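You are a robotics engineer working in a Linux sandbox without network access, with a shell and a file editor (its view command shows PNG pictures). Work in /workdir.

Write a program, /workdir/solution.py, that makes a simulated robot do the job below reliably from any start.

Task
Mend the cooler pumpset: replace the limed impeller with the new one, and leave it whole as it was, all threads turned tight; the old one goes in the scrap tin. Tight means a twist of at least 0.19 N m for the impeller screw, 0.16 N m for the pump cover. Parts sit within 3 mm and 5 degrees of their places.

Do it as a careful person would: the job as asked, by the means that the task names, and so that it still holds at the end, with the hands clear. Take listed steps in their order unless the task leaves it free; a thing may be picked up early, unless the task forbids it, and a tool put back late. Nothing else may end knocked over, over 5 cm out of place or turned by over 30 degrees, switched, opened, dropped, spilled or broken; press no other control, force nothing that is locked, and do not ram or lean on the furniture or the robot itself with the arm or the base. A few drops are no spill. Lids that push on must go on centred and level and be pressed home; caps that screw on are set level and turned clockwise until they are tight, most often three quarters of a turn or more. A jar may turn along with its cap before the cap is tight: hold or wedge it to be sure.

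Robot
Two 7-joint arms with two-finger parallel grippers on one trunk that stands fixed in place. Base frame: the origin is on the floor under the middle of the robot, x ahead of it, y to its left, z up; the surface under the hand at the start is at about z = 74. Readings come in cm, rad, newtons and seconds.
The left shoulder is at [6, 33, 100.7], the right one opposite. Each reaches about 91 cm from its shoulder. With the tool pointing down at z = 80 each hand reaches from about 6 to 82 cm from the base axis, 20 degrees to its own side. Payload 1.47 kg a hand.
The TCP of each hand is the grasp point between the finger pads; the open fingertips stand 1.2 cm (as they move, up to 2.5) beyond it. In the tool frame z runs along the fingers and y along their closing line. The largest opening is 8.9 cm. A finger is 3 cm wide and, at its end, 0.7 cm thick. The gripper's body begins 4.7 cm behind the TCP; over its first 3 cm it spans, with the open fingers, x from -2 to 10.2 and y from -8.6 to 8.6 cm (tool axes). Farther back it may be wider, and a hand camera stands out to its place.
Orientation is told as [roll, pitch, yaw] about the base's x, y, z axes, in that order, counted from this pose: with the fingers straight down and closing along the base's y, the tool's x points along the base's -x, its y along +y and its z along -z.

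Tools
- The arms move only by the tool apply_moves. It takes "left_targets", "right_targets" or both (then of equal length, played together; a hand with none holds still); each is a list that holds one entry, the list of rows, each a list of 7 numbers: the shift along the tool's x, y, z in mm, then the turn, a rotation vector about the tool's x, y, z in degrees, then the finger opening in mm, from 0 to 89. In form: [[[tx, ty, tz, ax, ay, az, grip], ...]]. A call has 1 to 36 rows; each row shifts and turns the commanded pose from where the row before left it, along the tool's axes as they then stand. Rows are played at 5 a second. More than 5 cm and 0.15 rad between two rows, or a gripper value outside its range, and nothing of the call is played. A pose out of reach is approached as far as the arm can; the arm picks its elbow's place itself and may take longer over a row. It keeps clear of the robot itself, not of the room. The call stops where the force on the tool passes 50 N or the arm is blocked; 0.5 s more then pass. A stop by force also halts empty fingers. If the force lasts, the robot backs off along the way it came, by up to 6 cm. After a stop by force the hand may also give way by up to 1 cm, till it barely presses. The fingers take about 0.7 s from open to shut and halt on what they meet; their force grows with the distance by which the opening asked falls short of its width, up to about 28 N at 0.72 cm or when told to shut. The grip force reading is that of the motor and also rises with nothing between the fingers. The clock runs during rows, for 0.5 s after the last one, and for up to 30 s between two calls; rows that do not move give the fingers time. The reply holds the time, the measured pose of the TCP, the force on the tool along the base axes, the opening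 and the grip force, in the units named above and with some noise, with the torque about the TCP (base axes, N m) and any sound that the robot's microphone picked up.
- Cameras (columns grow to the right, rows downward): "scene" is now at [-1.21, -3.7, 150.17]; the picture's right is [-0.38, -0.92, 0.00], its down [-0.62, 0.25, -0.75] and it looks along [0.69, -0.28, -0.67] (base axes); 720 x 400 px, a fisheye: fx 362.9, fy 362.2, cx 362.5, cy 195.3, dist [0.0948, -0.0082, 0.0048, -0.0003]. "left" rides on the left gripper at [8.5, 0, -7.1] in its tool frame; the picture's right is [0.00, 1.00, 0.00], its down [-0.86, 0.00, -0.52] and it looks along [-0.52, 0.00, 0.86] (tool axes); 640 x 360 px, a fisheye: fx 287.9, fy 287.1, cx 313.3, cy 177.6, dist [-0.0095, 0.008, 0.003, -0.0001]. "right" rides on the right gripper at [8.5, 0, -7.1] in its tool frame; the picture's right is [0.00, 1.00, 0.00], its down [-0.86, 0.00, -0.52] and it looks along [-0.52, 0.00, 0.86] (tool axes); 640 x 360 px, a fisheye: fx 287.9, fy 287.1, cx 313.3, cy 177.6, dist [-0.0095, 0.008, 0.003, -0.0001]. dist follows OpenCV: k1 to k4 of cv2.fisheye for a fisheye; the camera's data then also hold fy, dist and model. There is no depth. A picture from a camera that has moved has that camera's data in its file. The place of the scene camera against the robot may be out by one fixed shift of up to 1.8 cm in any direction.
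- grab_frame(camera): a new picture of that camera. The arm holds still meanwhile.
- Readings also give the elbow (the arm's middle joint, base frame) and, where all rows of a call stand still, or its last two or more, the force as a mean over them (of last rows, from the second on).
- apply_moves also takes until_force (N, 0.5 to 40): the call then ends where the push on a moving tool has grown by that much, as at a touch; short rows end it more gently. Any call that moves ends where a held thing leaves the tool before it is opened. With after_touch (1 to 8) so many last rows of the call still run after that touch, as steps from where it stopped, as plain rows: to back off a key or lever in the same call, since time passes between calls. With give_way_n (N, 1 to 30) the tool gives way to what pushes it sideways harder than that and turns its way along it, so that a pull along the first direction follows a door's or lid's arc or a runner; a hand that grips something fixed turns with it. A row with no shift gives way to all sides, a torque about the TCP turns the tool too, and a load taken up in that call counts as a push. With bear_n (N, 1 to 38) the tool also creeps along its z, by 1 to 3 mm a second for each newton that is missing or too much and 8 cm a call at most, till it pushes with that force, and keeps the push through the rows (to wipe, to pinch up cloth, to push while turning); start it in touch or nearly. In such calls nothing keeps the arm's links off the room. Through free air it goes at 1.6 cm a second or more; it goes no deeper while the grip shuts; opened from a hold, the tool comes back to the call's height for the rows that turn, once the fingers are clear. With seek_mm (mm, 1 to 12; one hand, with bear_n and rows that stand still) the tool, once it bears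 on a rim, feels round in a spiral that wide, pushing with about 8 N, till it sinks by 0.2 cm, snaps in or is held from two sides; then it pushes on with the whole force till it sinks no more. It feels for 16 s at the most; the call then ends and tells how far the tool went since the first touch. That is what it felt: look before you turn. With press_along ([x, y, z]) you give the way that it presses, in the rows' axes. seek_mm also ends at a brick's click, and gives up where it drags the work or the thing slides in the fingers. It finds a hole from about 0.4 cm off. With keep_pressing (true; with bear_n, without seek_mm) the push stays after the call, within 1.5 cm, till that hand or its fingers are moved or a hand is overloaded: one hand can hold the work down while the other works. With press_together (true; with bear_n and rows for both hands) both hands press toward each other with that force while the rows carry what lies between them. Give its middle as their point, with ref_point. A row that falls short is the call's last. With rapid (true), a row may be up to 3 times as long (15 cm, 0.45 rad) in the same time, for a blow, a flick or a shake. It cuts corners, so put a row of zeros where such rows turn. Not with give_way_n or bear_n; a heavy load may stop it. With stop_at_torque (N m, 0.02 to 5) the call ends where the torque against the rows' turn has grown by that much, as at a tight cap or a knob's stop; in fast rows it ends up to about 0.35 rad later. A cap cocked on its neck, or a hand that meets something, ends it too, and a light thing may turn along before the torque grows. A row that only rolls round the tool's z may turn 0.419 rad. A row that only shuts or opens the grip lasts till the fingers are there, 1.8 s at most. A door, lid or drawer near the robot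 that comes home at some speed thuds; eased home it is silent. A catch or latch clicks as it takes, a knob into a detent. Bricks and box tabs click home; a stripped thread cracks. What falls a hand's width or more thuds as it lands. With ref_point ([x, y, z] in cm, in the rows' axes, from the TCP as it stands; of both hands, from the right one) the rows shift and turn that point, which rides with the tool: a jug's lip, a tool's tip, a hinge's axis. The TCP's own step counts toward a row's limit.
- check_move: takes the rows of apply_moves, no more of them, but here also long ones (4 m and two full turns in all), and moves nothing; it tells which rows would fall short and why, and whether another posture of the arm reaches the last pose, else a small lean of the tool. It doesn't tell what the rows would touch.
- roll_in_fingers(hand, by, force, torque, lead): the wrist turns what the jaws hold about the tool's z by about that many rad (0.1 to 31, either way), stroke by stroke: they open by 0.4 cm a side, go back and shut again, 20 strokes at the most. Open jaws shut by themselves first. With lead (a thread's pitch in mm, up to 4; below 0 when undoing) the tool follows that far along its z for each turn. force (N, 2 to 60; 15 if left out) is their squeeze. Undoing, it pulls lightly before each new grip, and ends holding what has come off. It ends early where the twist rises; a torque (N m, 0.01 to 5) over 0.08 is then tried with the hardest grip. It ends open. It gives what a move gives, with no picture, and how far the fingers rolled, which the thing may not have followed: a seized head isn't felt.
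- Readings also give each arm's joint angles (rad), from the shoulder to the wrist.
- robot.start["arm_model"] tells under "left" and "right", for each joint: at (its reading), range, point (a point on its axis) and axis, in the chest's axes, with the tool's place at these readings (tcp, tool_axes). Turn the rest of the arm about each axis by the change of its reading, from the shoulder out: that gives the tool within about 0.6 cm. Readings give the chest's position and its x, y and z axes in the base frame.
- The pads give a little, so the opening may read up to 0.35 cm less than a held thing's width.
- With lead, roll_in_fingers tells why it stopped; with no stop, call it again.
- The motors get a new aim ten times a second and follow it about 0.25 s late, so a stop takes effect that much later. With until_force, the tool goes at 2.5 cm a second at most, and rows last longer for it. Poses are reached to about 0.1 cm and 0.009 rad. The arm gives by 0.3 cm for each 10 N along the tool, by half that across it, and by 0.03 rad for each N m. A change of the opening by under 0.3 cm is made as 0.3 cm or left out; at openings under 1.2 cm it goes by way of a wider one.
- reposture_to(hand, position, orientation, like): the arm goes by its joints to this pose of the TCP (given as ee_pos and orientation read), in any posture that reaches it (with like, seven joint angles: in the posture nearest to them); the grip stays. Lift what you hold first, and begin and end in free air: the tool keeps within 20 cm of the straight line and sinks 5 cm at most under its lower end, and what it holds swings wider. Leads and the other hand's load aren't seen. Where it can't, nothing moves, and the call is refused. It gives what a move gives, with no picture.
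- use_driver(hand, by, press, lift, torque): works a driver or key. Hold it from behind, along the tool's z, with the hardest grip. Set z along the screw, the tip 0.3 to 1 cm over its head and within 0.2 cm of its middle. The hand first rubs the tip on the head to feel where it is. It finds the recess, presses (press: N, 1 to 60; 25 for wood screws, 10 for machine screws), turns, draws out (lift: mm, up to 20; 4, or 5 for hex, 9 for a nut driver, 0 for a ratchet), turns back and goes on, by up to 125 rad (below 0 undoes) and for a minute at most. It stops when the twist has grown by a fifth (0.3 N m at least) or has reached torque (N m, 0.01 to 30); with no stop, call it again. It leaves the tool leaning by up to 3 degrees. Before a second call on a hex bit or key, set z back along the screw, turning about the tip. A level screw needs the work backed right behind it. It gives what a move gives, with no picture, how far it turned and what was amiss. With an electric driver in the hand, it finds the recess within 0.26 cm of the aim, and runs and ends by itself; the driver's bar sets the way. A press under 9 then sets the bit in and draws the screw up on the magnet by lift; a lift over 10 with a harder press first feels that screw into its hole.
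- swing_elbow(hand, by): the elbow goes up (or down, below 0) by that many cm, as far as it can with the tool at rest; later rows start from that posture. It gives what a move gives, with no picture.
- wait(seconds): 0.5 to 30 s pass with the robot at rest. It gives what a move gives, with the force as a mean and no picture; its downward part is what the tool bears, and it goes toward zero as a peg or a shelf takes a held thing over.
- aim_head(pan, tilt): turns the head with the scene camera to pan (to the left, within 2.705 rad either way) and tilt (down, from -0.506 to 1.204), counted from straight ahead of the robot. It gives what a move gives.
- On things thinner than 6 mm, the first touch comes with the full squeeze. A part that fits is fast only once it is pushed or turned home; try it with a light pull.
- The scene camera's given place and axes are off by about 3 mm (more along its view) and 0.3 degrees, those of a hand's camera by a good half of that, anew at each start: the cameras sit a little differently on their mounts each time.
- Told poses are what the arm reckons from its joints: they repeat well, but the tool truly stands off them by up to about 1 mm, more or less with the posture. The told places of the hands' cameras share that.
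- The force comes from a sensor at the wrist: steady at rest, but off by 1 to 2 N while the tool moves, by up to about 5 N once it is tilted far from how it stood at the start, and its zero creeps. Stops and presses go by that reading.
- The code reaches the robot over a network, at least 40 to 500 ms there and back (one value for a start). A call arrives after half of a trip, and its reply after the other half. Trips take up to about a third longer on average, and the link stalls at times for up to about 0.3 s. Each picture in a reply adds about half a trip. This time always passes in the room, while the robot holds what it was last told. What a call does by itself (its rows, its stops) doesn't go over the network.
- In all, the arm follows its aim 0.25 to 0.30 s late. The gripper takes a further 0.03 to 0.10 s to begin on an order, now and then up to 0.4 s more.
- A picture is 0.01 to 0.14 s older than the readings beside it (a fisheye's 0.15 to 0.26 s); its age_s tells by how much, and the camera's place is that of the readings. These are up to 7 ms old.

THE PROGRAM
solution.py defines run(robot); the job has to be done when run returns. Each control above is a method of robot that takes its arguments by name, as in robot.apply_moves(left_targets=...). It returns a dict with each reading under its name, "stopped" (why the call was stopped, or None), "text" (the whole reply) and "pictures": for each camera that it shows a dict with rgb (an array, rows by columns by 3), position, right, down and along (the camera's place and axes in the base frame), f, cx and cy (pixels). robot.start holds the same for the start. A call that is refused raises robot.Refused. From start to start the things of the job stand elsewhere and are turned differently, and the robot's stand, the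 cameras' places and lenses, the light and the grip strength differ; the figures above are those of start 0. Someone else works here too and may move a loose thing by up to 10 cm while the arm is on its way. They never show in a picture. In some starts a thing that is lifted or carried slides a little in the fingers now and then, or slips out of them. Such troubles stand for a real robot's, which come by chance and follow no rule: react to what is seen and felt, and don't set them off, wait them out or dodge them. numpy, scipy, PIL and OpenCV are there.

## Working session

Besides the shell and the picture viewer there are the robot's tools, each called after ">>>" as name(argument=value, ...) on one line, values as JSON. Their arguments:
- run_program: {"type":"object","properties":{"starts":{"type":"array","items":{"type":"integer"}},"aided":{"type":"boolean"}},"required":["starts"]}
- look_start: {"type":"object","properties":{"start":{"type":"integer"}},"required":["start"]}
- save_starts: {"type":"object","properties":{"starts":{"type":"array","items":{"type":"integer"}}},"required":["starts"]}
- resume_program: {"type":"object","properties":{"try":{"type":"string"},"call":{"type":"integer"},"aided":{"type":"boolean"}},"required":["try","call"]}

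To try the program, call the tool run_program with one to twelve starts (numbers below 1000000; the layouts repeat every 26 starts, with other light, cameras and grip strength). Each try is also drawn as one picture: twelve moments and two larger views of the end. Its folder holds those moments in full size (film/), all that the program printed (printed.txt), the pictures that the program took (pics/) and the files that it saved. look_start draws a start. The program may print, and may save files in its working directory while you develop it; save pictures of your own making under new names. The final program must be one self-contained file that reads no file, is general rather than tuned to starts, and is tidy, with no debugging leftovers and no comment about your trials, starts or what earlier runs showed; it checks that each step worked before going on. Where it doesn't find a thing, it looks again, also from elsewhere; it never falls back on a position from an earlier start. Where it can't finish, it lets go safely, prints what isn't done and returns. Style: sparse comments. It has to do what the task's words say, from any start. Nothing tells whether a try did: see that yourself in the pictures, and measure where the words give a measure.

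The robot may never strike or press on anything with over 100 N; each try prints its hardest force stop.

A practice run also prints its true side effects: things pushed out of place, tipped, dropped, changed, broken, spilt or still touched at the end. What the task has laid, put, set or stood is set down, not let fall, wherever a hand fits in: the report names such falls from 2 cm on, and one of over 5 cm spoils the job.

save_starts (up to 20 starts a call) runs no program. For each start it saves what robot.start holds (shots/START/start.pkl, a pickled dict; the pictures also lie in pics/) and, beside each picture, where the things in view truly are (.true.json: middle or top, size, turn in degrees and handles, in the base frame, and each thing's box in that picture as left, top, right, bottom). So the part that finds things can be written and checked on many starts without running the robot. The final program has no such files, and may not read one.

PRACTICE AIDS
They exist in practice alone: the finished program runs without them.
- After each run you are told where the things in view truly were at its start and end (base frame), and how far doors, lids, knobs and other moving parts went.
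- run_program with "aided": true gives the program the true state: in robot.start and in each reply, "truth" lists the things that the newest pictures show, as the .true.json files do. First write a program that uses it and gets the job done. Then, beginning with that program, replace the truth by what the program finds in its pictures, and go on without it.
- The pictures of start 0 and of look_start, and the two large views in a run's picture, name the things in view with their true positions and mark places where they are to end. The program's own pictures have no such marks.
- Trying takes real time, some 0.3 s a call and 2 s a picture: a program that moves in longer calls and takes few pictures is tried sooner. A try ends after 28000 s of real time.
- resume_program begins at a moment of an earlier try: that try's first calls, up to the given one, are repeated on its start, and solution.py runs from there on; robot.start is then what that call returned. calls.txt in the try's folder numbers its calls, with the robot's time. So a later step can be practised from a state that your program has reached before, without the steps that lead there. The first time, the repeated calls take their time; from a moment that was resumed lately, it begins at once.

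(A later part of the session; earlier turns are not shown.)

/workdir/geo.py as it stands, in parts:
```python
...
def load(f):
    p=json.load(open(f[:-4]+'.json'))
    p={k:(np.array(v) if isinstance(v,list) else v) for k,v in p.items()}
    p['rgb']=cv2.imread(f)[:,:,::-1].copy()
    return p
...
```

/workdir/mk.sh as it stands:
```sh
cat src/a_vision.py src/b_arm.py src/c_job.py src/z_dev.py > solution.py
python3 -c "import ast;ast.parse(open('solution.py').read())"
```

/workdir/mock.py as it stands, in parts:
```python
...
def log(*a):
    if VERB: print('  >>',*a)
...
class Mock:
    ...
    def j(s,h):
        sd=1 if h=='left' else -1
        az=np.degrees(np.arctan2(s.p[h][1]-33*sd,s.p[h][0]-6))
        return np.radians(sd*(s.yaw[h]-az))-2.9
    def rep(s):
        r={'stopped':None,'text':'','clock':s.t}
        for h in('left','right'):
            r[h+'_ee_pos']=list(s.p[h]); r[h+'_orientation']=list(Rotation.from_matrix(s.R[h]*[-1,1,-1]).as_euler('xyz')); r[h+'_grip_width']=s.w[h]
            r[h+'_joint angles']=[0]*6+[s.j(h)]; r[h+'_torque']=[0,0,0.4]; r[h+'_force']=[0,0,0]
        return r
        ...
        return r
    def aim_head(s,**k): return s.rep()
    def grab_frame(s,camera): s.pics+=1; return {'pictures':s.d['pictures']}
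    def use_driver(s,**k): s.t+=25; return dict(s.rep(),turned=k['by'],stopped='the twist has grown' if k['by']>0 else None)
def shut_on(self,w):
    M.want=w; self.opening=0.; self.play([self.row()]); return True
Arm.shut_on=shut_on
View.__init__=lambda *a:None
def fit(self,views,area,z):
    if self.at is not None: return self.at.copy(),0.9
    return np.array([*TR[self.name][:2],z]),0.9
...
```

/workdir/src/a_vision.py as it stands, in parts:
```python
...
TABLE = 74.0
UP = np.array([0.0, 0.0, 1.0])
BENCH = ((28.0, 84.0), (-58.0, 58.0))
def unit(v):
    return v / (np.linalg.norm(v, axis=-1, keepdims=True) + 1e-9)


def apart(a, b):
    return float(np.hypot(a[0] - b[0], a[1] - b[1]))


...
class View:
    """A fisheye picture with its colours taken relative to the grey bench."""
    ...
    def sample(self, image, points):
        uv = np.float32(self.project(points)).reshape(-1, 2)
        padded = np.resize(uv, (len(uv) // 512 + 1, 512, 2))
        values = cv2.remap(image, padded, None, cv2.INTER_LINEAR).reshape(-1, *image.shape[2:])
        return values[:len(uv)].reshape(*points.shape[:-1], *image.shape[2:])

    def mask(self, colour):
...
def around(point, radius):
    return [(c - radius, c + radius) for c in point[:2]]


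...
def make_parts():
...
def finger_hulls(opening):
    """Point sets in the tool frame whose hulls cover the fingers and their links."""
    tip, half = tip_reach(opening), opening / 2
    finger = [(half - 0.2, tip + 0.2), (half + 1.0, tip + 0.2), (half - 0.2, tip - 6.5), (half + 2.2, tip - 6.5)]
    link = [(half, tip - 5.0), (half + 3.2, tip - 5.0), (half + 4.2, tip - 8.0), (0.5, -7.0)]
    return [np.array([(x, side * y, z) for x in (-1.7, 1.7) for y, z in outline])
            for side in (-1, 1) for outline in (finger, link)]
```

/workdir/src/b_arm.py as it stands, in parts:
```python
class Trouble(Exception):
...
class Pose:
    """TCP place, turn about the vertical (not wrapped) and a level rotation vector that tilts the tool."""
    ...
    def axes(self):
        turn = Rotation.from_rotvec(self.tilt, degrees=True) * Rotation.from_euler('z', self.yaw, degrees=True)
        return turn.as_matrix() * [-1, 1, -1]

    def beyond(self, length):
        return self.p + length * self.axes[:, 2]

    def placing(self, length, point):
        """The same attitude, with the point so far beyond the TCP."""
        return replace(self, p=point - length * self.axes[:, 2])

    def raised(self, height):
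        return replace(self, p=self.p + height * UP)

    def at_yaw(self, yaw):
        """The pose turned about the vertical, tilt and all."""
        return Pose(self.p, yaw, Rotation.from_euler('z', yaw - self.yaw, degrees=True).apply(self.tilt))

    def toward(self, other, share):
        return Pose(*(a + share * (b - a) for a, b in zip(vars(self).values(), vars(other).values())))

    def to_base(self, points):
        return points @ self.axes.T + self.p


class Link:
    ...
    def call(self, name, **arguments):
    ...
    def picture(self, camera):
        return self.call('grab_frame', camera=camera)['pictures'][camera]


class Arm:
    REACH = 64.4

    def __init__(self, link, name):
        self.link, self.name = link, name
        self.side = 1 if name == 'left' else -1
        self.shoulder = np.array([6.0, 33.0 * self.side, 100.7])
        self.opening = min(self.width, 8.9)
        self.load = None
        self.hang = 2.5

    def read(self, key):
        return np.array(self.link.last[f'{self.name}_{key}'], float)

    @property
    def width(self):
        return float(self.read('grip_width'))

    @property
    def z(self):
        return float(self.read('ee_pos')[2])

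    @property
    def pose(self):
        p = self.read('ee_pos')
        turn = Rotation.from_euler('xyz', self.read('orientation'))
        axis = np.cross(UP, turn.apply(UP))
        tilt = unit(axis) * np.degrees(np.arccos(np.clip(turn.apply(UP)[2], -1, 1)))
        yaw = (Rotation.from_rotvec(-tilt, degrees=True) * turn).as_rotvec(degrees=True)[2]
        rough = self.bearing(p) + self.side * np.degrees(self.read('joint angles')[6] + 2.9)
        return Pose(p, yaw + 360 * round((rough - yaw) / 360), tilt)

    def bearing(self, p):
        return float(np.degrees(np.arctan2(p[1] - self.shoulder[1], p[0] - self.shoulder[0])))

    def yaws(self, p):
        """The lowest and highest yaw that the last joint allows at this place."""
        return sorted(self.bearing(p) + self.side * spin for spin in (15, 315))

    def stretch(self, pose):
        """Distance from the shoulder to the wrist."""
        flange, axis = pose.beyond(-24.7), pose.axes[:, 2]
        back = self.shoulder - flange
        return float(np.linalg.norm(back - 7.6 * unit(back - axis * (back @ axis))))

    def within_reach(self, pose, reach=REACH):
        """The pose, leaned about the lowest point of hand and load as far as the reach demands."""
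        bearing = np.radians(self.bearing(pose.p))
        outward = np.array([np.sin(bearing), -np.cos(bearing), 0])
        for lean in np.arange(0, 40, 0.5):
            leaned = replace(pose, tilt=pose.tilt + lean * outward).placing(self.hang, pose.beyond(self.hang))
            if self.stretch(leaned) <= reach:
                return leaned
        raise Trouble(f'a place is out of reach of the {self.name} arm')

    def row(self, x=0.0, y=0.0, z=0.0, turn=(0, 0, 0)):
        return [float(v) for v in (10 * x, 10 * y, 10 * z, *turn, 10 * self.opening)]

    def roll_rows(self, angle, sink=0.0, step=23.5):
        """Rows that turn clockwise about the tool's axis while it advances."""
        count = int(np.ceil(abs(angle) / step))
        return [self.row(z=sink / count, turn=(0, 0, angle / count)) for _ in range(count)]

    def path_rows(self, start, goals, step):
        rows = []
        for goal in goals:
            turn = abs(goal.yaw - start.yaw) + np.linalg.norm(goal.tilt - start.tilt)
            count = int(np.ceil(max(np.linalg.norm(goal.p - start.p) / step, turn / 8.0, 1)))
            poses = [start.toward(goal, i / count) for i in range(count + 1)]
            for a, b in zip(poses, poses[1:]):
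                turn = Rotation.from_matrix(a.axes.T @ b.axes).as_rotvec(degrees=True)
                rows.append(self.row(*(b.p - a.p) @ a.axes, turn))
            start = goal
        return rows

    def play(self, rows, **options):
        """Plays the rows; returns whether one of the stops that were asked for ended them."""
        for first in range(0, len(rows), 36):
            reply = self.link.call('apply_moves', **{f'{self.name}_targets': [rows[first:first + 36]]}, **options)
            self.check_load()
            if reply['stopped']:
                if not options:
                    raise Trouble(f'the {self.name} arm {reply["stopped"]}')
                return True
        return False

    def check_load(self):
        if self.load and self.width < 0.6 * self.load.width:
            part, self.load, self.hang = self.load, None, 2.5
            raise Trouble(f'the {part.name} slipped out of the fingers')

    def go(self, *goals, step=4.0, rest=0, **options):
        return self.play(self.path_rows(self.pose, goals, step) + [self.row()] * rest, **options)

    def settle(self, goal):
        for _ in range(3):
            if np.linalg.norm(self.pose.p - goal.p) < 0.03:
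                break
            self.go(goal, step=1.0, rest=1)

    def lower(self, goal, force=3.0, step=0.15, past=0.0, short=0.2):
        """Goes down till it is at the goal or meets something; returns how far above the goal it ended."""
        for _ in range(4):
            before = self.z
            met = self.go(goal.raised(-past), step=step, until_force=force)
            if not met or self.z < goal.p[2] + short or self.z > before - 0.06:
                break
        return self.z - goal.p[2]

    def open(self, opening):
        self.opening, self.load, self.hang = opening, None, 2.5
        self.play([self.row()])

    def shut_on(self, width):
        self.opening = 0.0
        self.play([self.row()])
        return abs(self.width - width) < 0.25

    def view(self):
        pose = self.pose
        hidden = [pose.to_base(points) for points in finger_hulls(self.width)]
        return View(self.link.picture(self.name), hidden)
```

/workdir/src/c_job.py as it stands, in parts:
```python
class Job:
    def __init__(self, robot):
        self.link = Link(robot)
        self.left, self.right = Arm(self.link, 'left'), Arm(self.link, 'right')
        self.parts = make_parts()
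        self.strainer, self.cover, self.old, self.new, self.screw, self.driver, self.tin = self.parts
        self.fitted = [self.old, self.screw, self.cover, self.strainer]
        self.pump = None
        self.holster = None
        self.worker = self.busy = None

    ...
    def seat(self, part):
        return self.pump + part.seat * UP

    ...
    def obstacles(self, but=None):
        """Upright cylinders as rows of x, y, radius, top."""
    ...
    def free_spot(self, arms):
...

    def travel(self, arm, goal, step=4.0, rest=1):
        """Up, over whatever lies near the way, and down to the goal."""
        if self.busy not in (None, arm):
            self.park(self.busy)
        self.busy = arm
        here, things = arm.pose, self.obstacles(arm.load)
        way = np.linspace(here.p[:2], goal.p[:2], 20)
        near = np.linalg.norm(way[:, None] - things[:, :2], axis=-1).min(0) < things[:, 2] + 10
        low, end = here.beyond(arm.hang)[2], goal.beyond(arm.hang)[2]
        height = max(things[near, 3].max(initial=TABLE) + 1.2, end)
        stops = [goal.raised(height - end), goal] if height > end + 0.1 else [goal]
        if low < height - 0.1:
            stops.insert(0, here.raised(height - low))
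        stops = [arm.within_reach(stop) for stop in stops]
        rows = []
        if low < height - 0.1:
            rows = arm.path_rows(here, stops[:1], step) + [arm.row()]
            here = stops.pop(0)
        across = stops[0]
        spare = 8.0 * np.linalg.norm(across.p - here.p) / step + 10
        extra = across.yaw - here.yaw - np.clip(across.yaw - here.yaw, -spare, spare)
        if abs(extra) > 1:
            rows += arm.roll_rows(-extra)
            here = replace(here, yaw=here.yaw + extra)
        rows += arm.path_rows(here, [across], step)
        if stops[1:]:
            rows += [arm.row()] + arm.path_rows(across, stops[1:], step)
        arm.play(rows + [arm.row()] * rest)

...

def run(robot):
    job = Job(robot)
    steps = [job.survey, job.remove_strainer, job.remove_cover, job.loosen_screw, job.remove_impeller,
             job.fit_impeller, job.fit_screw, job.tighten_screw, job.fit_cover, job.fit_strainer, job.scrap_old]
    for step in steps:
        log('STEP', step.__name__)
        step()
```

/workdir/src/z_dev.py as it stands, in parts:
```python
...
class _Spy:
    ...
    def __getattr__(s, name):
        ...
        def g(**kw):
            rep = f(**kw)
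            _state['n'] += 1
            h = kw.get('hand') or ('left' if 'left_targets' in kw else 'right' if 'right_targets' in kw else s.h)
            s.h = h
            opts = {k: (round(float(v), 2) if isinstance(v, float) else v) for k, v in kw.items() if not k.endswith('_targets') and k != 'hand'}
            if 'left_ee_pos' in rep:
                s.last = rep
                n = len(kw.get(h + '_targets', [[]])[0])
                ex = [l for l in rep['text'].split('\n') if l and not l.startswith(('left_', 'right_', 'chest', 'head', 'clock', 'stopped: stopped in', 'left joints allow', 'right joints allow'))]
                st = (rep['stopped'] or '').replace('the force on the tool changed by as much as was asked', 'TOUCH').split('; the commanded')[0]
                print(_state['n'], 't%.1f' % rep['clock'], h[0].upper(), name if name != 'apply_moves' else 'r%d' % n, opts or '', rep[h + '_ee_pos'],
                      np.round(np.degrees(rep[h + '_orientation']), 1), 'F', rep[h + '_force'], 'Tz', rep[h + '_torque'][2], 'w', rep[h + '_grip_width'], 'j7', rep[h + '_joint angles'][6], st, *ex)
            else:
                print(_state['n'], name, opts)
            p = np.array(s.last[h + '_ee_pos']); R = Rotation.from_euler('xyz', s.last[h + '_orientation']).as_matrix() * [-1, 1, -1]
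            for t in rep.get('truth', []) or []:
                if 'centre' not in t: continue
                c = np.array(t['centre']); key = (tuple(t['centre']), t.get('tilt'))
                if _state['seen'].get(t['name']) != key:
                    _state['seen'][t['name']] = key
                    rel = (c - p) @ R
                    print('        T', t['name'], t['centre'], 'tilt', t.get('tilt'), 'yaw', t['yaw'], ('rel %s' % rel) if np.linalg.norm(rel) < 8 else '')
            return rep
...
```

```bash
cd /workdir && python3 - <<'EOF'
s=open('src/b_arm.py').read()
a=s.index("class Arm:")
s=s[:a]+'''class Arm:
    REACH = 64.4

    def __init__(self, link, name):
        self.link, self.name = link, name
        self.side = 1 if name == 'left' else -1
        self.shoulder = np.array([6.0, 33.0 * self.side, 100.7])
        self.opening = min(self.width, 8.9)
        self.load, self.hang = None, 2.5
        self.resync()

    def read(self, key):
        return np.array(self.link.last[f'{self.name}_{key}'], float)

    @property
    def width(self):
        return float(self.read('grip_width'))

    @property
    def z(self):
        return float(self.read('ee_pos')[2])

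    @property
    def pose(self):
        p = self.read('ee_pos')
        turn = Rotation.from_euler('xyz', self.read('orientation'))
        axis = turn.apply(UP)
        tilt = unit(np.cross(UP, axis)) * np.degrees(np.arctan2(np.hypot(*axis[:2]), axis[2]))
        yaw = (Rotation.from_rotvec(-tilt, degrees=True) * turn).as_rotvec(degrees=True)[2]
        rough = self.bearing(p) + self.side * np.degrees(self.read('joint angles')[6] + np.pi)
        return Pose(p, yaw + 360 * round((rough - yaw) / 360), tilt)

    def resync(self):
        self.aim, self.readings = self.pose, 1

    def bearing(self, p):
        return float(np.degrees(np.arctan2(p[1] - self.shoulder[1], p[0] - self.shoulder[0])))

    def yaws(self, p):
        """The lowest and highest yaw that the last joint allows at this place."""
        return sorted(self.bearing(p) + self.side * spin for spin in (30, 330))

    def stretch(self, pose):
        """Distance from the shoulder to the wrist."""
        flange, axis = pose.beyond(-24.7), pose.axes[:, 2]
        back = self.shoulder - flange
        return float(np.linalg.norm(back - 7.6 * unit(back - axis * (back @ axis))))

    def within_reach(self, pose, reach=REACH):
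        """The pose, leaned about the lowest point of hand and load as far as the reach demands."""
        bearing = np.radians(self.bearing(pose.p))
        outward = np.array([np.sin(bearing), -np.cos(bearing), 0])
        for lean in np.arange(0, 40, 0.5):
            leaned = replace(pose, tilt=pose.tilt + lean * outward).placing(self.hang, pose.beyond(self.hang))
            if self.stretch(leaned) <= reach:
                return leaned
        raise Trouble(f'a place is out of reach of the {self.name} arm')

    def rows_between(self, a, b, step, roll):
        rolls = np.array_equal(a.tilt, b.tilt)
        turn = abs(b.yaw - a.yaw) / roll if rolls else (abs(b.yaw - a.yaw) + np.linalg.norm(b.tilt - a.tilt)) / 8.0
        count = int(np.ceil(max(np.linalg.norm(b.p - a.p) / step, turn, 1)))
        poses = [a.toward(b, i / count) for i in range(count + 1)]
        rows = []
        for first, second in zip(poses, poses[1:]):
            turn = Rotation.from_matrix(first.axes.T @ second.axes).as_rotvec(degrees=True)
            shift = 10 * (second.p - first.p) @ first.axes
            rows.append([float(v) for v in (*shift, *turn * [not rolls, not rolls, 1], 10 * self.opening)])
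        return rows

    def go(self, *moves, step=4.0, roll=23.5, **options):
        """Plays poses, finger openings and pauses (None); returns whether a stop that was asked for ended them."""
        start, rows = self.aim, []
        for move in moves:
            if isinstance(move, float):
                self.opening = move
                if move > 0:
                    self.load, self.hang = None, 2.5
            goal = move if isinstance(move, Pose) else self.aim
            rows += self.rows_between(self.aim, goal, step, roll)
            self.aim = goal
        for first in range(0, len(rows), 36):
            reply = self.link.call('apply_moves', **{f'{self.name}_targets': [rows[first:first + 36]]}, **options)
            if reply['stopped'] or 'out of reach' in reply['text']:
                self.aim = start.toward(self.aim, start.share(self.aim, self.pose))
                break
        self.follow('bear_n' in options)
        self.check_load()
        if 'out of reach' in reply['text'] or reply['stopped'] and not options:
            self.resync()
            raise Trouble(f'the {self.name} arm did not get where it should')
        return bool(reply['stopped'])

    def follow(self, lost):
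        """Draws the reckoned aim toward the readings, which scatter about it by the joints' friction."""
        pose = self.pose
        pushed = np.linalg.norm(self.read('force')) > 2.0
        if lost or np.linalg.norm(pose.p - self.aim.p) > (4.0 if pushed else 0.6):
            self.resync()
        elif not pushed and abs(pose.yaw - self.aim.yaw) < 2.0:
            self.readings += 1
            self.aim = self.aim.toward(pose, max(1 / self.readings, 0.15))

    def check_load(self):
        if self.load and self.width < 0.6 * self.load.width:
            part, self.load, self.hang = self.load, None, 2.5
            raise Trouble(f'the {part.name} slipped out of the fingers')

    def holds(self, width):
        return abs(self.width - width) < 0.25

    def lower(self, goal, force=3.0, step=0.15, past=0.0, short=0.2):
        """Goes down till it is at the goal or meets something; returns how far above the goal it ended."""
        for _ in range(4):
            before = self.z
            met = self.go(goal.raised(-past), step=step, until_force=force)
            if not met or self.z < goal.p[2] + short or self.z > before - 0.06:
                break
        return self.z - goal.p[2]

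    def unwind(self, pose):
        """Goes to a pose near the trunk by the joints, with the elbow in the arm's upright plane."""
        bearing = self.bearing(pose.p)
        like = [np.radians(-self.side * bearing), -0.3, 0, 1.8, 0, 1.7,
                np.radians(self.side * (pose.yaw - bearing) - 180)]
        orientation = Rotation.from_matrix(pose.axes * [-1, 1, -1]).as_euler('xyz')
        self.link.call('reposture_to', hand=self.name, position=pose.p.tolist(),
                       orientation=orientation.tolist(), like=[float(v) for v in like])
        self.resync()

    def view(self):
        pose = self.pose
        hidden = [pose.to_base(points) for points in finger_hulls(self.width)]
        return View(self.link.picture(self.name), hidden)
'''
s=s.replace('''    def to_base(self''','''    def share(self, goal, now):
        """How much of the way to the goal lies behind the third pose."""
        way, gone = (np.append(pose.p - self.p, 0.05 * (pose.yaw - self.yaw)) for pose in (goal, now))
        return gone @ way / (way @ way + 1e-9)

    def to_base(self''')
open('src/b_arm.py','w').write(s)

s=open('src/c_job.py').read()
a=s.index("    def travel(self"); b=s.index("def run(robot)")
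s=s[:a]+'''    def travel(self, arm, goal, step=4.0):
        """Up, over whatever lies near the way, and down to the goal."""
        if self.busy not in (None, arm):
            self.park(self.busy)
        self.busy = arm
        here, things = arm.aim, self.obstacles(arm.load)
        way = np.linspace(here.p[:2], goal.p[:2], 20)
        near = np.linalg.norm(way[:, None] - things[:, :2], axis=-1).min(0) < things[:, 2] + 10
        low, end = here.beyond(arm.hang)[2], goal.beyond(arm.hang)[2]
        height = max(things[near, 3].max(initial=TABLE) + 1.2, end)
        moves = []
        if low < height - 0.1:
            here = arm.within_reach(here.raised(height - low))
            moves += [here, None]
        over = arm.within_reach(goal.raised(height - end))
        spare = 8.0 * np.linalg.norm(over.p - here.p) / step + 10
        if abs(over.yaw - here.yaw) > spare:
            moves.append(replace(here, yaw=np.clip(here.yaw, over.yaw - spare, over.yaw + spare)))
        moves += [over, None]
        if height > end + 0.1:
            moves += [arm.within_reach(goal), None]
        arm.go(*moves, step=step)

    def rest_pose(self, arm):
        p = np.array([36.0, 36.0 * arm.side, 111.0])
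        return Pose(p, arm.bearing(p) + 30 * arm.side, np.array([-12.0 * arm.side, -12, 0]))

    def park(self, arm):
        self.busy = None
        self.travel(arm, self.rest_pose(arm))
        self.busy = None

    # Looking

    def overview(self, pan=0.0):
        """Three views of the bench, with both hands drawn back."""
        for arm in (self.left, self.right):
            arm.unwind(self.rest_pose(arm))
        self.link.call('aim_head', pan=pan, tilt=0.9)
        return [View(self.link.picture('scene')), self.left.view(), self.right.view()]

    def survey(self):
        views = self.overview()
        wanted = {self.strainer: TABLE + self.strainer.seat, self.driver: TABLE + 0.76,
                  self.new: TABLE, self.tin: TABLE}
        for part, z in wanted.items():
            at, score = part.fit(views, BENCH, z)
            log('survey', part.name, at, score)
            if score < 0.3:
                raise Trouble(f'the {part.name} is not to be seen')
            part.at = at
        self.pump = self.strainer.at - self.strainer.seat * UP
        self.holster = self.driver.at.copy()
        self.worker = self.left if self.pump[1] > 2.0 else self.right

    def sight(self, arm, part):
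        """Looks at the part from close by; returns whether it is still about where it was thought to be."""
        view = arm.view()
        at, score = part.fit([view], around(part.at, 12.0), part.at[2])
        log('sight', part.name, at, score)
        if score < 0.4:
            raise Trouble(f'the {part.name} is not where it was')
        moved, part.at = apart(at, part.at), at
        if part is self.driver:
            turn = np.exp(1j * np.linspace(0, 2 * np.pi, 72, endpoint=False))
            rim = np.multiply.outer([1.65, 1.75, 1.85, 1.95], np.stack([turn.real, turn.imag, 0 * turn.real], -1))
            yellow = view.sample(view.mask('yellow'), at + 8.6 * UP + rim).mean(0)
            self.flats = np.degrees(np.angle(-yellow @ turn ** 4)) / 4
            log('flats', self.flats, abs(yellow @ turn ** 4) / 72)
        return moved < 2.5

    # Picking up and putting down

    def grip_pose(self, part, yaw, pitch=0.0):
        closing = np.array([-np.sin(np.radians(yaw)), np.cos(np.radians(yaw)), 0])
        return Pose(part.at, yaw, -pitch * closing).placing(2.5, part.at + (part.grip - 2.5) * UP)

    def plan_grip(self, arm, part, turn):
        """The best grip and its cost; with a turn, the hand stands upright and has room to turn by so much."""
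        low, high = arm.yaws(part.at)
        yaws = np.arange(low - 15, high - turn + 16, 15)
        if part is self.driver:
            yaws = np.arange(low - 15 + (self.flats - low + 15) % 90, high - turn + 16, 90)
        options = []
        for pitch in [0] if turn else [0, 8, -8, 16, -16, 24, -24, 32, -32]:
            for yaw in yaws:
                poses = [self.grip_pose(part, yaw + some, pitch) for some in np.arange(0, turn + 1, 45)]
                if arm.stretch(poses[0].raised(2.5)) <= arm.REACH:
                    room = min(self.room(pose, part.width + 2.0, part) for pose in poses)
                    cost = abs(pitch) / 16 + 2 * max(2.5 - room, 0) + abs(yaw + turn - high) / 600
                    options.append((cost, poses[0]))
        return min(options, key=lambda option: option[0], default=(np.inf, None))

    def centre(self, arm, part, pose):
        """Grips twice, a quarter turn apart, which centres a loose part in the hand and the hand on a fast one."""
        moves = []
        for turn in (90, 0):
            arm.go(*moves, 0.0)
            if not arm.holds(part.width):
                arm.go(part.width + 2.0)
                raise Trouble(f'the fingers missed the {part.name}')
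            closing = pose.axes[:, 1]
            pose = replace(pose, p=pose.p + closing * ((arm.pose.p - pose.p) @ closing), yaw=pose.yaw + turn)
            moves = [part.width + 1.4, replace(arm.aim, yaw=pose.yaw), pose, None]
        return pose

    def take(self, arm, part, centred=True):
        turn = 90 if centred else 0
        for _ in range(4):
            cost, pose = self.plan_grip(arm, part, turn)
            log('plan', part.name, cost, pose)
            if cost > 5:
                raise Trouble(f'there is no room to grip the {part.name}')
            arm.opening = part.width + 2.2
            self.travel(arm, pose.raised(6.0))
            before = part.at
            if self.sight(arm, part):
                break
        else:
            raise Trouble(f'the {part.name} does not stay in its place')
        pose = replace(pose, p=pose.p + part.at - before)
        if part is self.driver:
            pose.yaw += (self.flats - pose.yaw + 45) % 90 - 45
        arm.go(pose.raised(2.5), step=2.0)
        if arm.lower(pose, force=5.0, step=0.5) > 0.3:
            raise Trouble(f'the fingers met something above the {part.name}')
        if centred:
            pose = self.centre(arm, part, pose)
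        else:
            arm.go(0.0)
            if not arm.holds(part.width):
                raise Trouble(f'the fingers missed the {part.name}')
        self.hold(arm, part)
        return pose

    def hold(self, arm, part):
        arm.load, arm.hang, part.at = part, part.grip, None

    def put(self, arm, spot, attitude, step=3.5):
        part = arm.load
        pose = attitude.at_yaw(np.clip(attitude.yaw, *arm.yaws(spot))).placing(2.5, spot + (part.grip - 2.5) * UP)
        self.travel(arm, pose.raised(1.0), step=step)
        gap = arm.lower(pose, force=2.5, step=0.2, past=0.5)
        log('put', part.name, spot, gap)
        if gap > 0.8:
            raise Trouble(f'the {part.name} does not come down on the bench')
        part.at = spot
        arm.go(part.width + 1.6, arm.within_reach(arm.aim.raised(part.height - part.grip + 4.0)), step=2.0)

    def put_aside(self, arm, arms=None, step=3.5):
        spot = self.free_spot(arms or [arm])
        self.put(arm, spot, Pose(spot, arm.aim.yaw), step)

    # Work on the pump

    def over_seat(self, part, height=0.0, below_top_yaw=0.0):
        yaw = self.worker.yaws(self.pump)[1] - below_top_yaw
        return Pose(self.seat(part) + (part.grip + height) * UP, yaw)

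    def feel_top(self, part):
        """How far the part stands proud of its seat, felt with the shut fingertips."""
        arm = self.worker
        pose = Pose(self.seat(part) + (part.height + 2.44) * UP, arm.aim.yaw)
        arm.go(pose.raised(0.9), None, 0.0, step=2.0)
        proud = arm.lower(pose, force=2.0, step=0.12, past=0.8)
        arm.go(pose.raised(proud + 0.6))
        log('top', part.name, proud)
        return proud

    def wind(self, part, angle, pitch, height, width=None, **options):
        """One stroke of the fingers on a threaded part, clockwise if the angle is positive. It ends holding."""
        arm, width = self.worker, width or part.width
        pose = self.over_seat(part, height, 0 if angle > 0 else 300)
        if arm.opening > 0 or abs(arm.aim.yaw - pose.yaw) > 20:
            arm.go(width + 1.0, replace(arm.aim, yaw=pose.yaw), pose, None, 0.0, step=1.5)
            if not arm.holds(width):
                raise Trouble(f'the fingers missed the {part.name}')
        start = arm.aim
        stopped = arm.go(replace(start.raised(-pitch * angle / 360), yaw=start.yaw - angle), **options)
        return start.yaw - arm.pose.yaw, stopped

    def is_free(self, arm):
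        pose = arm.aim
        free = not arm.go(pose.raised(0.4), step=0.1, until_force=3.5)
        if not free:
            arm.go(pose)
        return free

    def unscrew(self, part, turns, pitch, undone=0.0):
        for stroke in range(14):
            undone -= self.wind(part, -300, pitch, min(undone / 360, turns) * pitch)[0]
            if undone > 360 * turns + 30 and self.is_free(self.worker):
                return
        raise Trouble(f'the {part.name} does not come undone')

    def insert(self, part, rest, lead):
        """Lowers the held part until it stands `rest` above its seat, from `lead` higher."""
        arm, pose = self.worker, self.over_seat(part, rest)
        self.travel(arm, pose.raised(lead + 0.8), step=3.5)
        arm.go(pose.raised(lead), None)
        gap = arm.lower(pose, force=2.5, step=0.08 * max(lead, 1), past=0.3)
        log('insert', part.name, gap)
        if gap > 0.25:
            arm.go(None, None, None, bear_n=5, seek_mm=3)
            gap = arm.z - pose.p[2]
            log('seek', gap)
        if gap > 0.25:
            raise Trouble(f'the {part.name} does not go into its place')
        self.fitted.append(part)

    def remove_strainer(self):
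        arm, part = self.worker, self.strainer
        arm.opening = part.width + 2.6
        self.travel(arm, self.over_seat(part, 3.5, 90))
        self.sight(arm, part)
        self.pump = part.at - part.seat * UP
        self.pump[2] += self.feel_top(part)
        arm.go(part.width + 2.0)
        pose = self.over_seat(part, 0, 90)
        if arm.lower(pose, force=5.0, step=0.5) > 0.3:
            raise Trouble('the fingers met something above the strainer')
        for _ in range(3):
            found = self.centre(arm, part, pose)
            self.pump[:2] = found.p[:2]
            log('pump', self.pump)
            if apart(found.p, pose.p) < 0.2:
                break
            pose = self.over_seat(part, 0, 90)
            arm.go(part.width + 1.4, replace(arm.aim, yaw=pose.yaw), pose, None)
        self.hold(arm, part)
        arm.go(arm.within_reach(found.raised(3.3)), step=0.3)
        self.fitted.remove(part)
        self.put_aside(arm)

    def remove_cover(self):
        arm, part = self.worker, self.cover
        arm.opening = 6.8
        self.travel(arm, self.over_seat(part, 2.0, 300))
        undone = -self.wind(part, -300, 0.3, -2.2, width=5.55)[0]
        arm.go(6.8, arm.aim.raised(2.2), step=1.5)
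        self.unscrew(part, 2.0, 0.3, undone)
        self.hold(arm, part)
        arm.go(self.over_seat(part, 4.5), step=1.0)
        self.fitted.remove(part)
        self.put_aside(arm)

    def drive(self, angle, **options):
        arm, part = self.right, self.driver
        home = self.take(arm, part)
        self.holster = home.beyond(part.grip)
        arm.go(arm.within_reach(home.raised(5.2)), step=1.0)
        tip = self.seat(self.screw) + (self.screw.height + 0.6) * UP
        pose = arm.within_reach(Pose(tip + part.grip * UP, arm.yaws(tip)[1]), 63.5)
        self.travel(arm, pose)
        arm.go(pose, None)
        reply = self.link.call('use_driver', hand=arm.name, by=np.radians(angle), press=10, lift=4, **options)
        arm.resync()
        arm.check_load()
        log('tip', arm.pose.beyond(part.grip) - self.seat(self.screw))
        self.travel(arm, home.raised(5.2))
        arm.go(home.raised(4.7), None)
        gap = arm.lower(home, force=3.0, step=0.3, past=0.3)
        log('holster', gap)
        if gap > 0.5:
            arm.go(None, None, None, bear_n=5, seek_mm=4)
            if arm.lower(replace(home, p=np.append(arm.aim.p[:2], home.p[2])), force=4.0, step=0.3, past=0.3) > 0.5:
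                raise Trouble('the screwdriver does not go back into its block')
        part.at = self.holster.copy()
        arm.go(part.width + 2.0, arm.within_reach(home.raised(5.5)), step=2.0)
        return reply

    def loosen_screw(self):
        self.drive(-140)

    def remove_impeller(self):
        arm = self.worker
        arm.opening = 2.0
        self.travel(arm, self.over_seat(self.screw, 1.8, 300))
        self.feel_top(self.screw)
        arm.go(2.0)
        self.unscrew(self.screw, 6.3, 0.08, 100)
        arm.lower(self.over_seat(self.screw, 0.5), force=2.0, step=0.08, past=0.1)
        arm.go(3.0)
        pose = self.over_seat(self.old)
        arm.lower(pose, force=4.0, step=0.5)
        arm.go(0.0)
        if not arm.holds(self.old.width):
            raise Trouble('the fingers missed the limed impeller')
        self.hold(arm, self.old)
        if arm.go(pose.raised(3.3), step=0.25, until_force=10):
            raise Trouble('the limed impeller does not come off')
        self.fitted.clear()
        self.put_aside(arm, [self.left, self.right], step=2.0)

    def fit_impeller(self):
        arm, part = self.worker, self.new
        if self.plan_grip(arm, part, 90)[0] > 2:
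            other = min((self.left, self.right), key=lambda one: self.plan_grip(one, part, 0)[0] + (one is not arm))
            pose = self.take(other, part, centred=False)
            self.put(other, self.free_spot([arm, other]), pose)
        self.take(arm, part)
        self.insert(part, 0.0, 3.1)
        arm.go(3.0)

    def fit_screw(self):
        arm, part = self.worker, self.screw
        cost, pose = self.plan_grip(arm, self.old, 90)
        arm.opening = 2.2
        self.travel(arm, pose.raised(6.0))
        stood = self.old.at
        self.sight(arm, self.old)
        if apart(stood, self.old.at) < 0.4:
            self.old.at = stood
        pose = replace(pose, p=self.old.at + (part.seat - self.old.seat + part.grip) * UP)
        arm.go(pose.raised(1.5), step=2.0)
        arm.lower(pose, force=3.0, step=0.3)
        pose = self.centre(arm, part, pose)
        self.hold(arm, part)
        arm.go(pose.raised(1.8), step=0.5)
        self.insert(part, 0.5, 0.9)
        done = 0.0
        for _ in range(12):
            turned, stopped = self.wind(part, 300, 0.08, max(0.5 - 0.08 * done / 360, 0), stop_at_torque=0.08)
            done += turned
            if stopped and done > 360 * 5.5 or done > 360 * 6.6:
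                break
        arm.go(2.0)
        self.feel_top(part)

    def tighten_screw(self):
        self.drive(720, torque=0.38)

    def fit_cover(self):
        arm, part = self.worker, self.cover
        self.take(arm, part)
        self.insert(part, 0.6, 1.4)
        done = 0.0
        for _ in range(6):
            turned, stopped = self.wind(part, 300, 0.3, max(0.6 - 0.3 * done / 360, 0), stop_at_torque=0.2)
            done += turned
            if stopped:
                arm.go(replace(arm.aim, yaw=arm.aim.yaw - 6), None, None, roll=2.0)
                log('twist', arm.read('torque'), done)
                if arm.read('torque')[2] > 0.25:
                    break
        arm.go(4.5)
        self.feel_top(part)

    def fit_strainer(self):
        arm, part = self.worker, self.strainer
        self.take(arm, part)
        self.insert(part, 0.15, 4.0)
        pose = arm.aim
        arm.go(pose.raised(-3.6), step=0.2, until_force=32)
        arm.go(pose, 4.5, step=0.5)
        self.feel_top(part)

    def scrap_old(self):
        arm = min((self.left, self.right), key=lambda one: apart(one.shoulder, self.tin.at))
        self.take(arm, self.old, centred=False)
        for _ in range(3):
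            spot = self.tin.at + 0.4 * UP
            pose = Pose(spot + self.old.grip * UP, np.clip(arm.aim.yaw, *arm.yaws(spot)))
            self.travel(arm, pose.raised(13.0))
            if self.sight(arm, self.tin):
                break
        spot = self.tin.at + 0.4 * UP
        self.put(arm, spot, arm.within_reach(replace(pose, p=spot + self.old.grip * UP)))
        self.travel(arm, pose.raised(9.0))
        self.sight(arm, self.old)
        self.park(arm)


'''+s[b:]
s=s.replace("        self.holster = None\n","        self.holster, self.flats = None, 0.0\n")
open('src/c_job.py','w').write(s)

s=open('src/z_dev.py').read()
s=s.replace("'j7', rep[h + '_joint angles'][6], st, *ex)","'J', ' '.join('%.1f' % v for v in rep[h + '_joint angles']), st, *ex)")
s=s.replace("'stopped: stopped in',","'stopped: stopped in', 'stopped in',").replace(" and k != 'hand'}"," and k not in ('hand', 'position', 'orientation', 'like')}")
open('src/z_dev.py','w').write(s)

s=open('mock.py').read()
s=s.replace("-az))-2.9","-az))-np.pi")
s=s.replace("""def shut_on(self,w):
    M.want=w; self.opening=0.; self.play([self.row()]); return True
Arm.shut_on=shut_on
View.__init__=lambda *a:None""","""Arm.holds=lambda s,w:True
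Arm.check_load=lambda s:None
View.__init__=lambda *a:None
View.mask=lambda *a:None
View.sample=lambda s,m,p:-np.real(np.exp(1j*np.linspace(0,2*np.pi,72,endpoint=False))**4)[None]""")
s=s.replace("    def aim_head(","""    def reposture_to(s,hand,position,orientation,like):
        s.p[hand]=np.array(position); s.R[hand]=Rotation.from_euler('xyz',orientation).as_matrix()*[-1,1,-1]; s.yaw[hand]=np.degrees(orientation[2]); s.t+=3; return s.rep()
    def aim_head(""")
open('mock.py','w').write(s)
EOF
python3 mock.py; sh mk.sh
cat > tv3.py <<'EOF'
import geo
exec(open('src/a_vision.py').read())
P=dict((p.name,p) for p in make_parts())
for f,c in [('runs/017_start1/pics/056_right.png',(69,-37)),('runs/008_start0/pics/163_right.png',(69,-32)),('runs/003_start0/pics/025_right.png',(69,-32)),('runs/009_start0/pics/196_right.png',(69,-32)),('runs/006_start0/pics/151_right.png',(69,-32))]:
    view=View(geo.load(f)); at,sc=P['screwdriver'].fit([view],around(c,3),74.76)
    turn = np.exp(1j * np.linspace(0, 2 * np.pi, 72, endpoint=False))
    rim = np.multiply.outer([1.65, 1.75, 1.85, 1.95], np.stack([turn.real, turn.imag, 0 * turn.real], -1))
    yellow = view.sample(view.mask('yellow'), at + 8.6 * UP + rim).mean(0)
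    print(at,sc,np.degrees(np.angle(-yellow @ turn ** 4)) / 4, abs(yellow @ turn ** 4) / 72)
EOF
python3 tv3.py
```

```text
0 t 509 calls 163 pics 13 stretch 64.18 j7 2.88 
1 t 516 calls 163 pics 13 stretch 64.20 j7 2.67 
2 t 517 calls 163 pics 13 stretch 64.44 j7 2.88 
3 t 515 calls 163 pics 13 stretch 64.18 j7 2.66 
4 t 534 calls 166 pics 13 stretch 64.35 j7 2.88 
5 t 515 calls 163 pics 13 stretch 64.18 j7 2.66 
6 t 518 calls 163 pics 13 stretch 64.20 j7 2.88 
7 t 531 calls 170 pics 14 stretch 64.20 j7 2.63 
8 t 532 calls 170 pics 14 stretch 64.38 j7 2.66 
9 t 517 calls 163 pics 13 stretch 64.44 j7 2.65 
10 t 532 calls 166 pics 13 stretch 64.25 j7 2.63 
11 t 516 calls 163 pics 13 stretch 64.20 j7 2.65 
12 t 532 calls 170 pics 14 stretch 64.18 j7 2.66 
13 t 529 calls 170 pics 14 stretch 64.39 j7 2.63 
14 t 514 calls 163 pics 13 stretch 64.18 j7 2.66 
15 t 515 calls 163 pics 13 stretch 64.20 j7 2.64 
16 t 530 calls 166 pics 13 stretch 64.25 j7 2.63 
17 t 513 calls 163 pics 13 stretch 64.40 j7 2.88 
18 t 515 calls 163 pics 13 stretch 64.44 j7 2.65 
19 t 527 calls 170 pics 14 stretch 64.49 j7 2.88 
20 t 510 calls 163 pics 13 stretch 64.44 j7 2.65 
21 t 530 calls 170 pics 14 stretch 64.20 j7 2.63 
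22 t 518 calls 163 pics 13 stretch 64.29 j7 2.66 
23 t 531 calls 170 pics 14 stretch 64.36 j7 2.63 
24 t 511 calls 163 pics 13 stretch 64.44 j7 2.63 
25 t 512 calls 163 pics 13 stretch 64.35 j7 2.65 
Traceback (most recent call last):
  File "/workdir/tv3.py", line 5, in <module>
    view=View(geo.load(f)); at,sc=P['screwdriver'].fit([view],around(c,3),74.76)
              ~~~~~~~~^^^
  File "/workdir/geo.py", line 3, in load
    p=json.load(open(f[:-4]+'.json'))
                ~~~~^^^^^^^^^^^^^^^^
FileNotFoundError: [Errno 2] No such file or directory: 'runs/017_start1/pics/056_right.json'
```

```bash
cd /workdir && ls && ls runs | tail -5 && ls runs/017_start1/pics | head -50 && cat src/a_vision.py
```

```text
colstat.py
dbg.py
geo.py
joint.py
lib0.py
main1.py
mk.sh
mock.py
mont.py
pics
runs
shots
solution.py
src
start0
summ.py
tv.py
tv2.py
tv3.py
v
014_start0
015_start0
016_start0
017_start1
017_start4
000_left.json
000_left.png
000_right.json
000_right.png
000_scene.json
000_scene.png
003_scene.json
003_scene.png
004_left.json
004_left.png
005_right.json
005_right.png
008_right.json
008_right.png
072_right.json
072_right.png
081_left.json
081_left.png
082_right.json
082_right.png
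083_scene.json
083_scene.png
"""Replace the impeller of the cooler pumpset. Lengths are in cm, angles in degrees."""
from dataclasses import dataclass, field, replace

import cv2
import numpy as np
from scipy.spatial.transform import Rotation

TABLE = 74.0
UP = np.array([0.0, 0.0, 1.0])
BENCH = ((28.0, 84.0), (-58.0, 58.0))


def unit(v):
    return v / (np.linalg.norm(v, axis=-1, keepdims=True) + 1e-9)


def apart(a, b):
    return float(np.hypot(a[0] - b[0], a[1] - b[1]))


def ramp(v, zero, one):
    return np.clip((v - zero) / (one - zero), 0, 1)


class View:
    """A fisheye picture with its colours taken relative to the grey bench."""

    def __init__(self, picture, hidden=()):
        self.cam = picture
        self.eye = np.array(picture['position'], float)
        self.axes = np.array([picture['right'], picture['down'], picture['along']], float)
        rgb = cv2.GaussianBlur(np.asarray(picture['rgb'], np.float32), (0, 0), 0.8)
        rows, cols = rgb.shape[:2]
        v, u = np.mgrid[:rows, :cols]
        seen = np.uint8(np.hypot(u - picture['cx'], v - picture['cy']) < 1.07 * picture['f'])
        for points in hidden:
            cv2.fillConvexPoly(seen, cv2.convexHull(np.int32(self.project(points))), 0)
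        self.seen = np.float32(seen)
        bench = grid(BENCH, 2.0, TABLE)
        tones = self.sample(rgb, bench)[self.sample(self.seen, bench) > 0.9]
        if len(tones) < 20:
            tones = rgb[seen > 0]
        level = tones.sum(1)
        self.rgb = rgb / np.median(tones[level >= 0.5 * np.percentile(level, 75)], 0)
        self.masks = {}

    def project(self, points):
        x, y, z = np.moveaxis((points - self.eye) @ self.axes.T, -1, 0)
        r = np.hypot(x, y) + 1e-9
        t = np.arctan2(r, z)
        d = t * np.polyval([*self.cam['dist'][::-1], 1.0], np.minimum(t * t, 2.5)) / r
        return np.stack([self.cam['cx'] + self.cam['f'] * d * x, self.cam['cy'] + self.cam['fy'] * d * y], -1)

    def sample(self, image, points):
        uv = np.float32(self.project(points)).reshape(-1, 2)
        padded = np.resize(uv, (len(uv) // 512 + 1, 512, 2))
        values = cv2.remap(image, padded, None, cv2.INTER_LINEAR).reshape(-1, *image.shape[2:])
        return values[:len(uv)].reshape(*points.shape[:-1], *image.shape[2:])

    def mask(self, colour):
        if colour not in self.masks:
            r, g, b = np.moveaxis(self.rgb + 0.02, -1, 0)
            rg, gb, rb = (r - g) / (r + g), (g - b) / (g + b), (r - b) / (r + b)
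            level = (r + g + b) / 3
            terms = {
                'blue': [(rb, -0.12, -0.28), (gb, -0.04, -0.12)],
                'orange': [(rg, 0.17, 0.25), (gb, 0.17, 0.3)],
                'red': [(rg, 0.18, 0.3), (gb, 0.24, 0.14)],
                'yellow': [(gb, 0.2, 0.3), (rg, 0.13, 0.09), (rg, -0.08, -0.02), (g, 0.4, 0.6)],
                'black': [(level, 0.58, 0.42), (abs(rb), 0.25, 0.15), (abs(rg), 0.2, 0.1)],
                'beige': [(rb, 0.035, 0.075), (rb, 0.32, 0.24), (rg, 0.14, 0.09)],
            }[colour]
            self.masks[colour] = np.float32(np.min([ramp(*term) for term in terms], 0))
        return self.masks[colour]

    def match(self, colour, rings, feet, slack, axes=UP):
        """How well a turned body with these (radius, height) rings fills its outline in this colour."""
        radii, heights = np.array(rings, float).T
        feet, axes = feet[:, None], np.broadcast_to(axes, feet.shape)[:, None]
        middle = feet + heights.mean() * axes
        sight = unit(middle - self.eye)
        across = unit(np.cross(sight, axes + 1e-4))
        angle = (np.arange(20)[:, None] + 0.5) * np.pi / 10
        normal = np.cos(angle) * across + np.sin(angle) * np.cross(across, sight)
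        along = np.sum(normal * axes, -1, keepdims=True)
        radial = normal - along * axes
        ring = np.argmax(heights * along + radii * np.linalg.norm(radial, axis=-1, keepdims=True), -1)[..., None]
        edge = feet + heights[ring] * axes + radii[ring] * unit(radial)
        points = np.stack([edge - slack * normal, 0.55 * edge + 0.45 * middle, edge + slack * normal])
        seen = self.sample(self.seen, points).min(0)
        inner, core, outer = self.sample(self.mask(colour), points)
        return np.sum(seen * (0.6 * inner + 0.4 * core - outer), 1) / np.maximum(seen.sum(1), 13)


def grid(area, step, z):
    x, y = np.meshgrid(*(np.arange(low, high + step / 2, step) for low, high in area))
    return np.stack([x.ravel(), y.ravel(), np.full(x.size, z)], -1)


def around(point, radius):
    return [(c - radius, c + radius) for c in point[:2]]


@dataclass(eq=False)
class Part:
    name: str
    looks: list
    radius: float
    height: float
    width: float = 0.0
    grip: float = 0.0
    seat: float = 0.0
    at: np.ndarray = None

    def score(self, views, feet, slack):
        each = [np.mean([view.match(colour, rings, feet, slack) for colour, rings in self.looks], 0) for view in views]
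        return np.sort(each, 0)[-2:].mean(0)

    def fit(self, views, area, z):
        """The best place for the upright part in the area, and its score."""
        step = 0.25 * self.radius
        for slack in (1.1 * step, 0.6 * step, 0.4 * step):
            feet = grid(area, step, z)
            blur = max(np.linalg.norm(view.eye - feet.mean(0)) / view.cam['f'] for view in views)
            scores = self.score(views, feet, max(slack, blur))
            best = feet[np.argmax(scores)]
            area, step = around(best, step), step / 4
        return best, float(scores.max())


def make_parts():
    vanes = [(1.85, 0.0), (1.85, 0.3), (0.92, 2.8)]
    return (
        Part('strainer', [('blue', [(3.45, 0.0), (3.45, 6.0), (1.4, 7.6)])], 3.45, 7.6, 2.8, 8.65, 13.5),
        Part('cover', [('black', [(2.8, 0.0), (2.8, 2.0), (1.5, 3.8)])], 2.8, 3.8, 2.96, 4.8, 14.7),
        Part('limed impeller', [('beige', vanes)], 1.85, 2.8, 1.87, 4.15, 14.9),
        Part('new impeller', [('orange', vanes)], 1.85, 2.8, 1.82, 4.15, 14.9),
        Part('screw', [], 0.8, 1.6, 0.88, 3.68, 16.6),
        Part('screwdriver', [('yellow', [(1.7, 8.5), (1.2, 9.3)])], 1.9, 9.35, 3.12, 7.19),
        Part('scrap tin', [('red', [(5.8, 0.0), (6.2, 3.2)])], 8.0, 3.2),
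    )


def tip_reach(opening):
    return float(np.interp(opening, [0, 1.5, 3.0, 6.0, 8.9], [2.44, 2.51, 2.5, 2.12, 1.22]))


def finger_hulls(opening):
    """Point sets in the tool frame whose hulls cover the fingers and their links."""
    tip, half = tip_reach(opening), opening / 2
    finger = [(half - 0.2, tip + 0.2), (half + 1.0, tip + 0.2), (half - 0.2, tip - 6.5), (half + 2.2, tip - 6.5)]
    link = [(half, tip - 5.0), (half + 3.2, tip - 5.0), (half + 4.2, tip - 8.0), (0.5, -7.0)]
    return [np.array([(x, side * y, z) for x in (-1.7, 1.7) for y, z in outline])
            for side in (-1, 1) for outline in (finger, link)]
```

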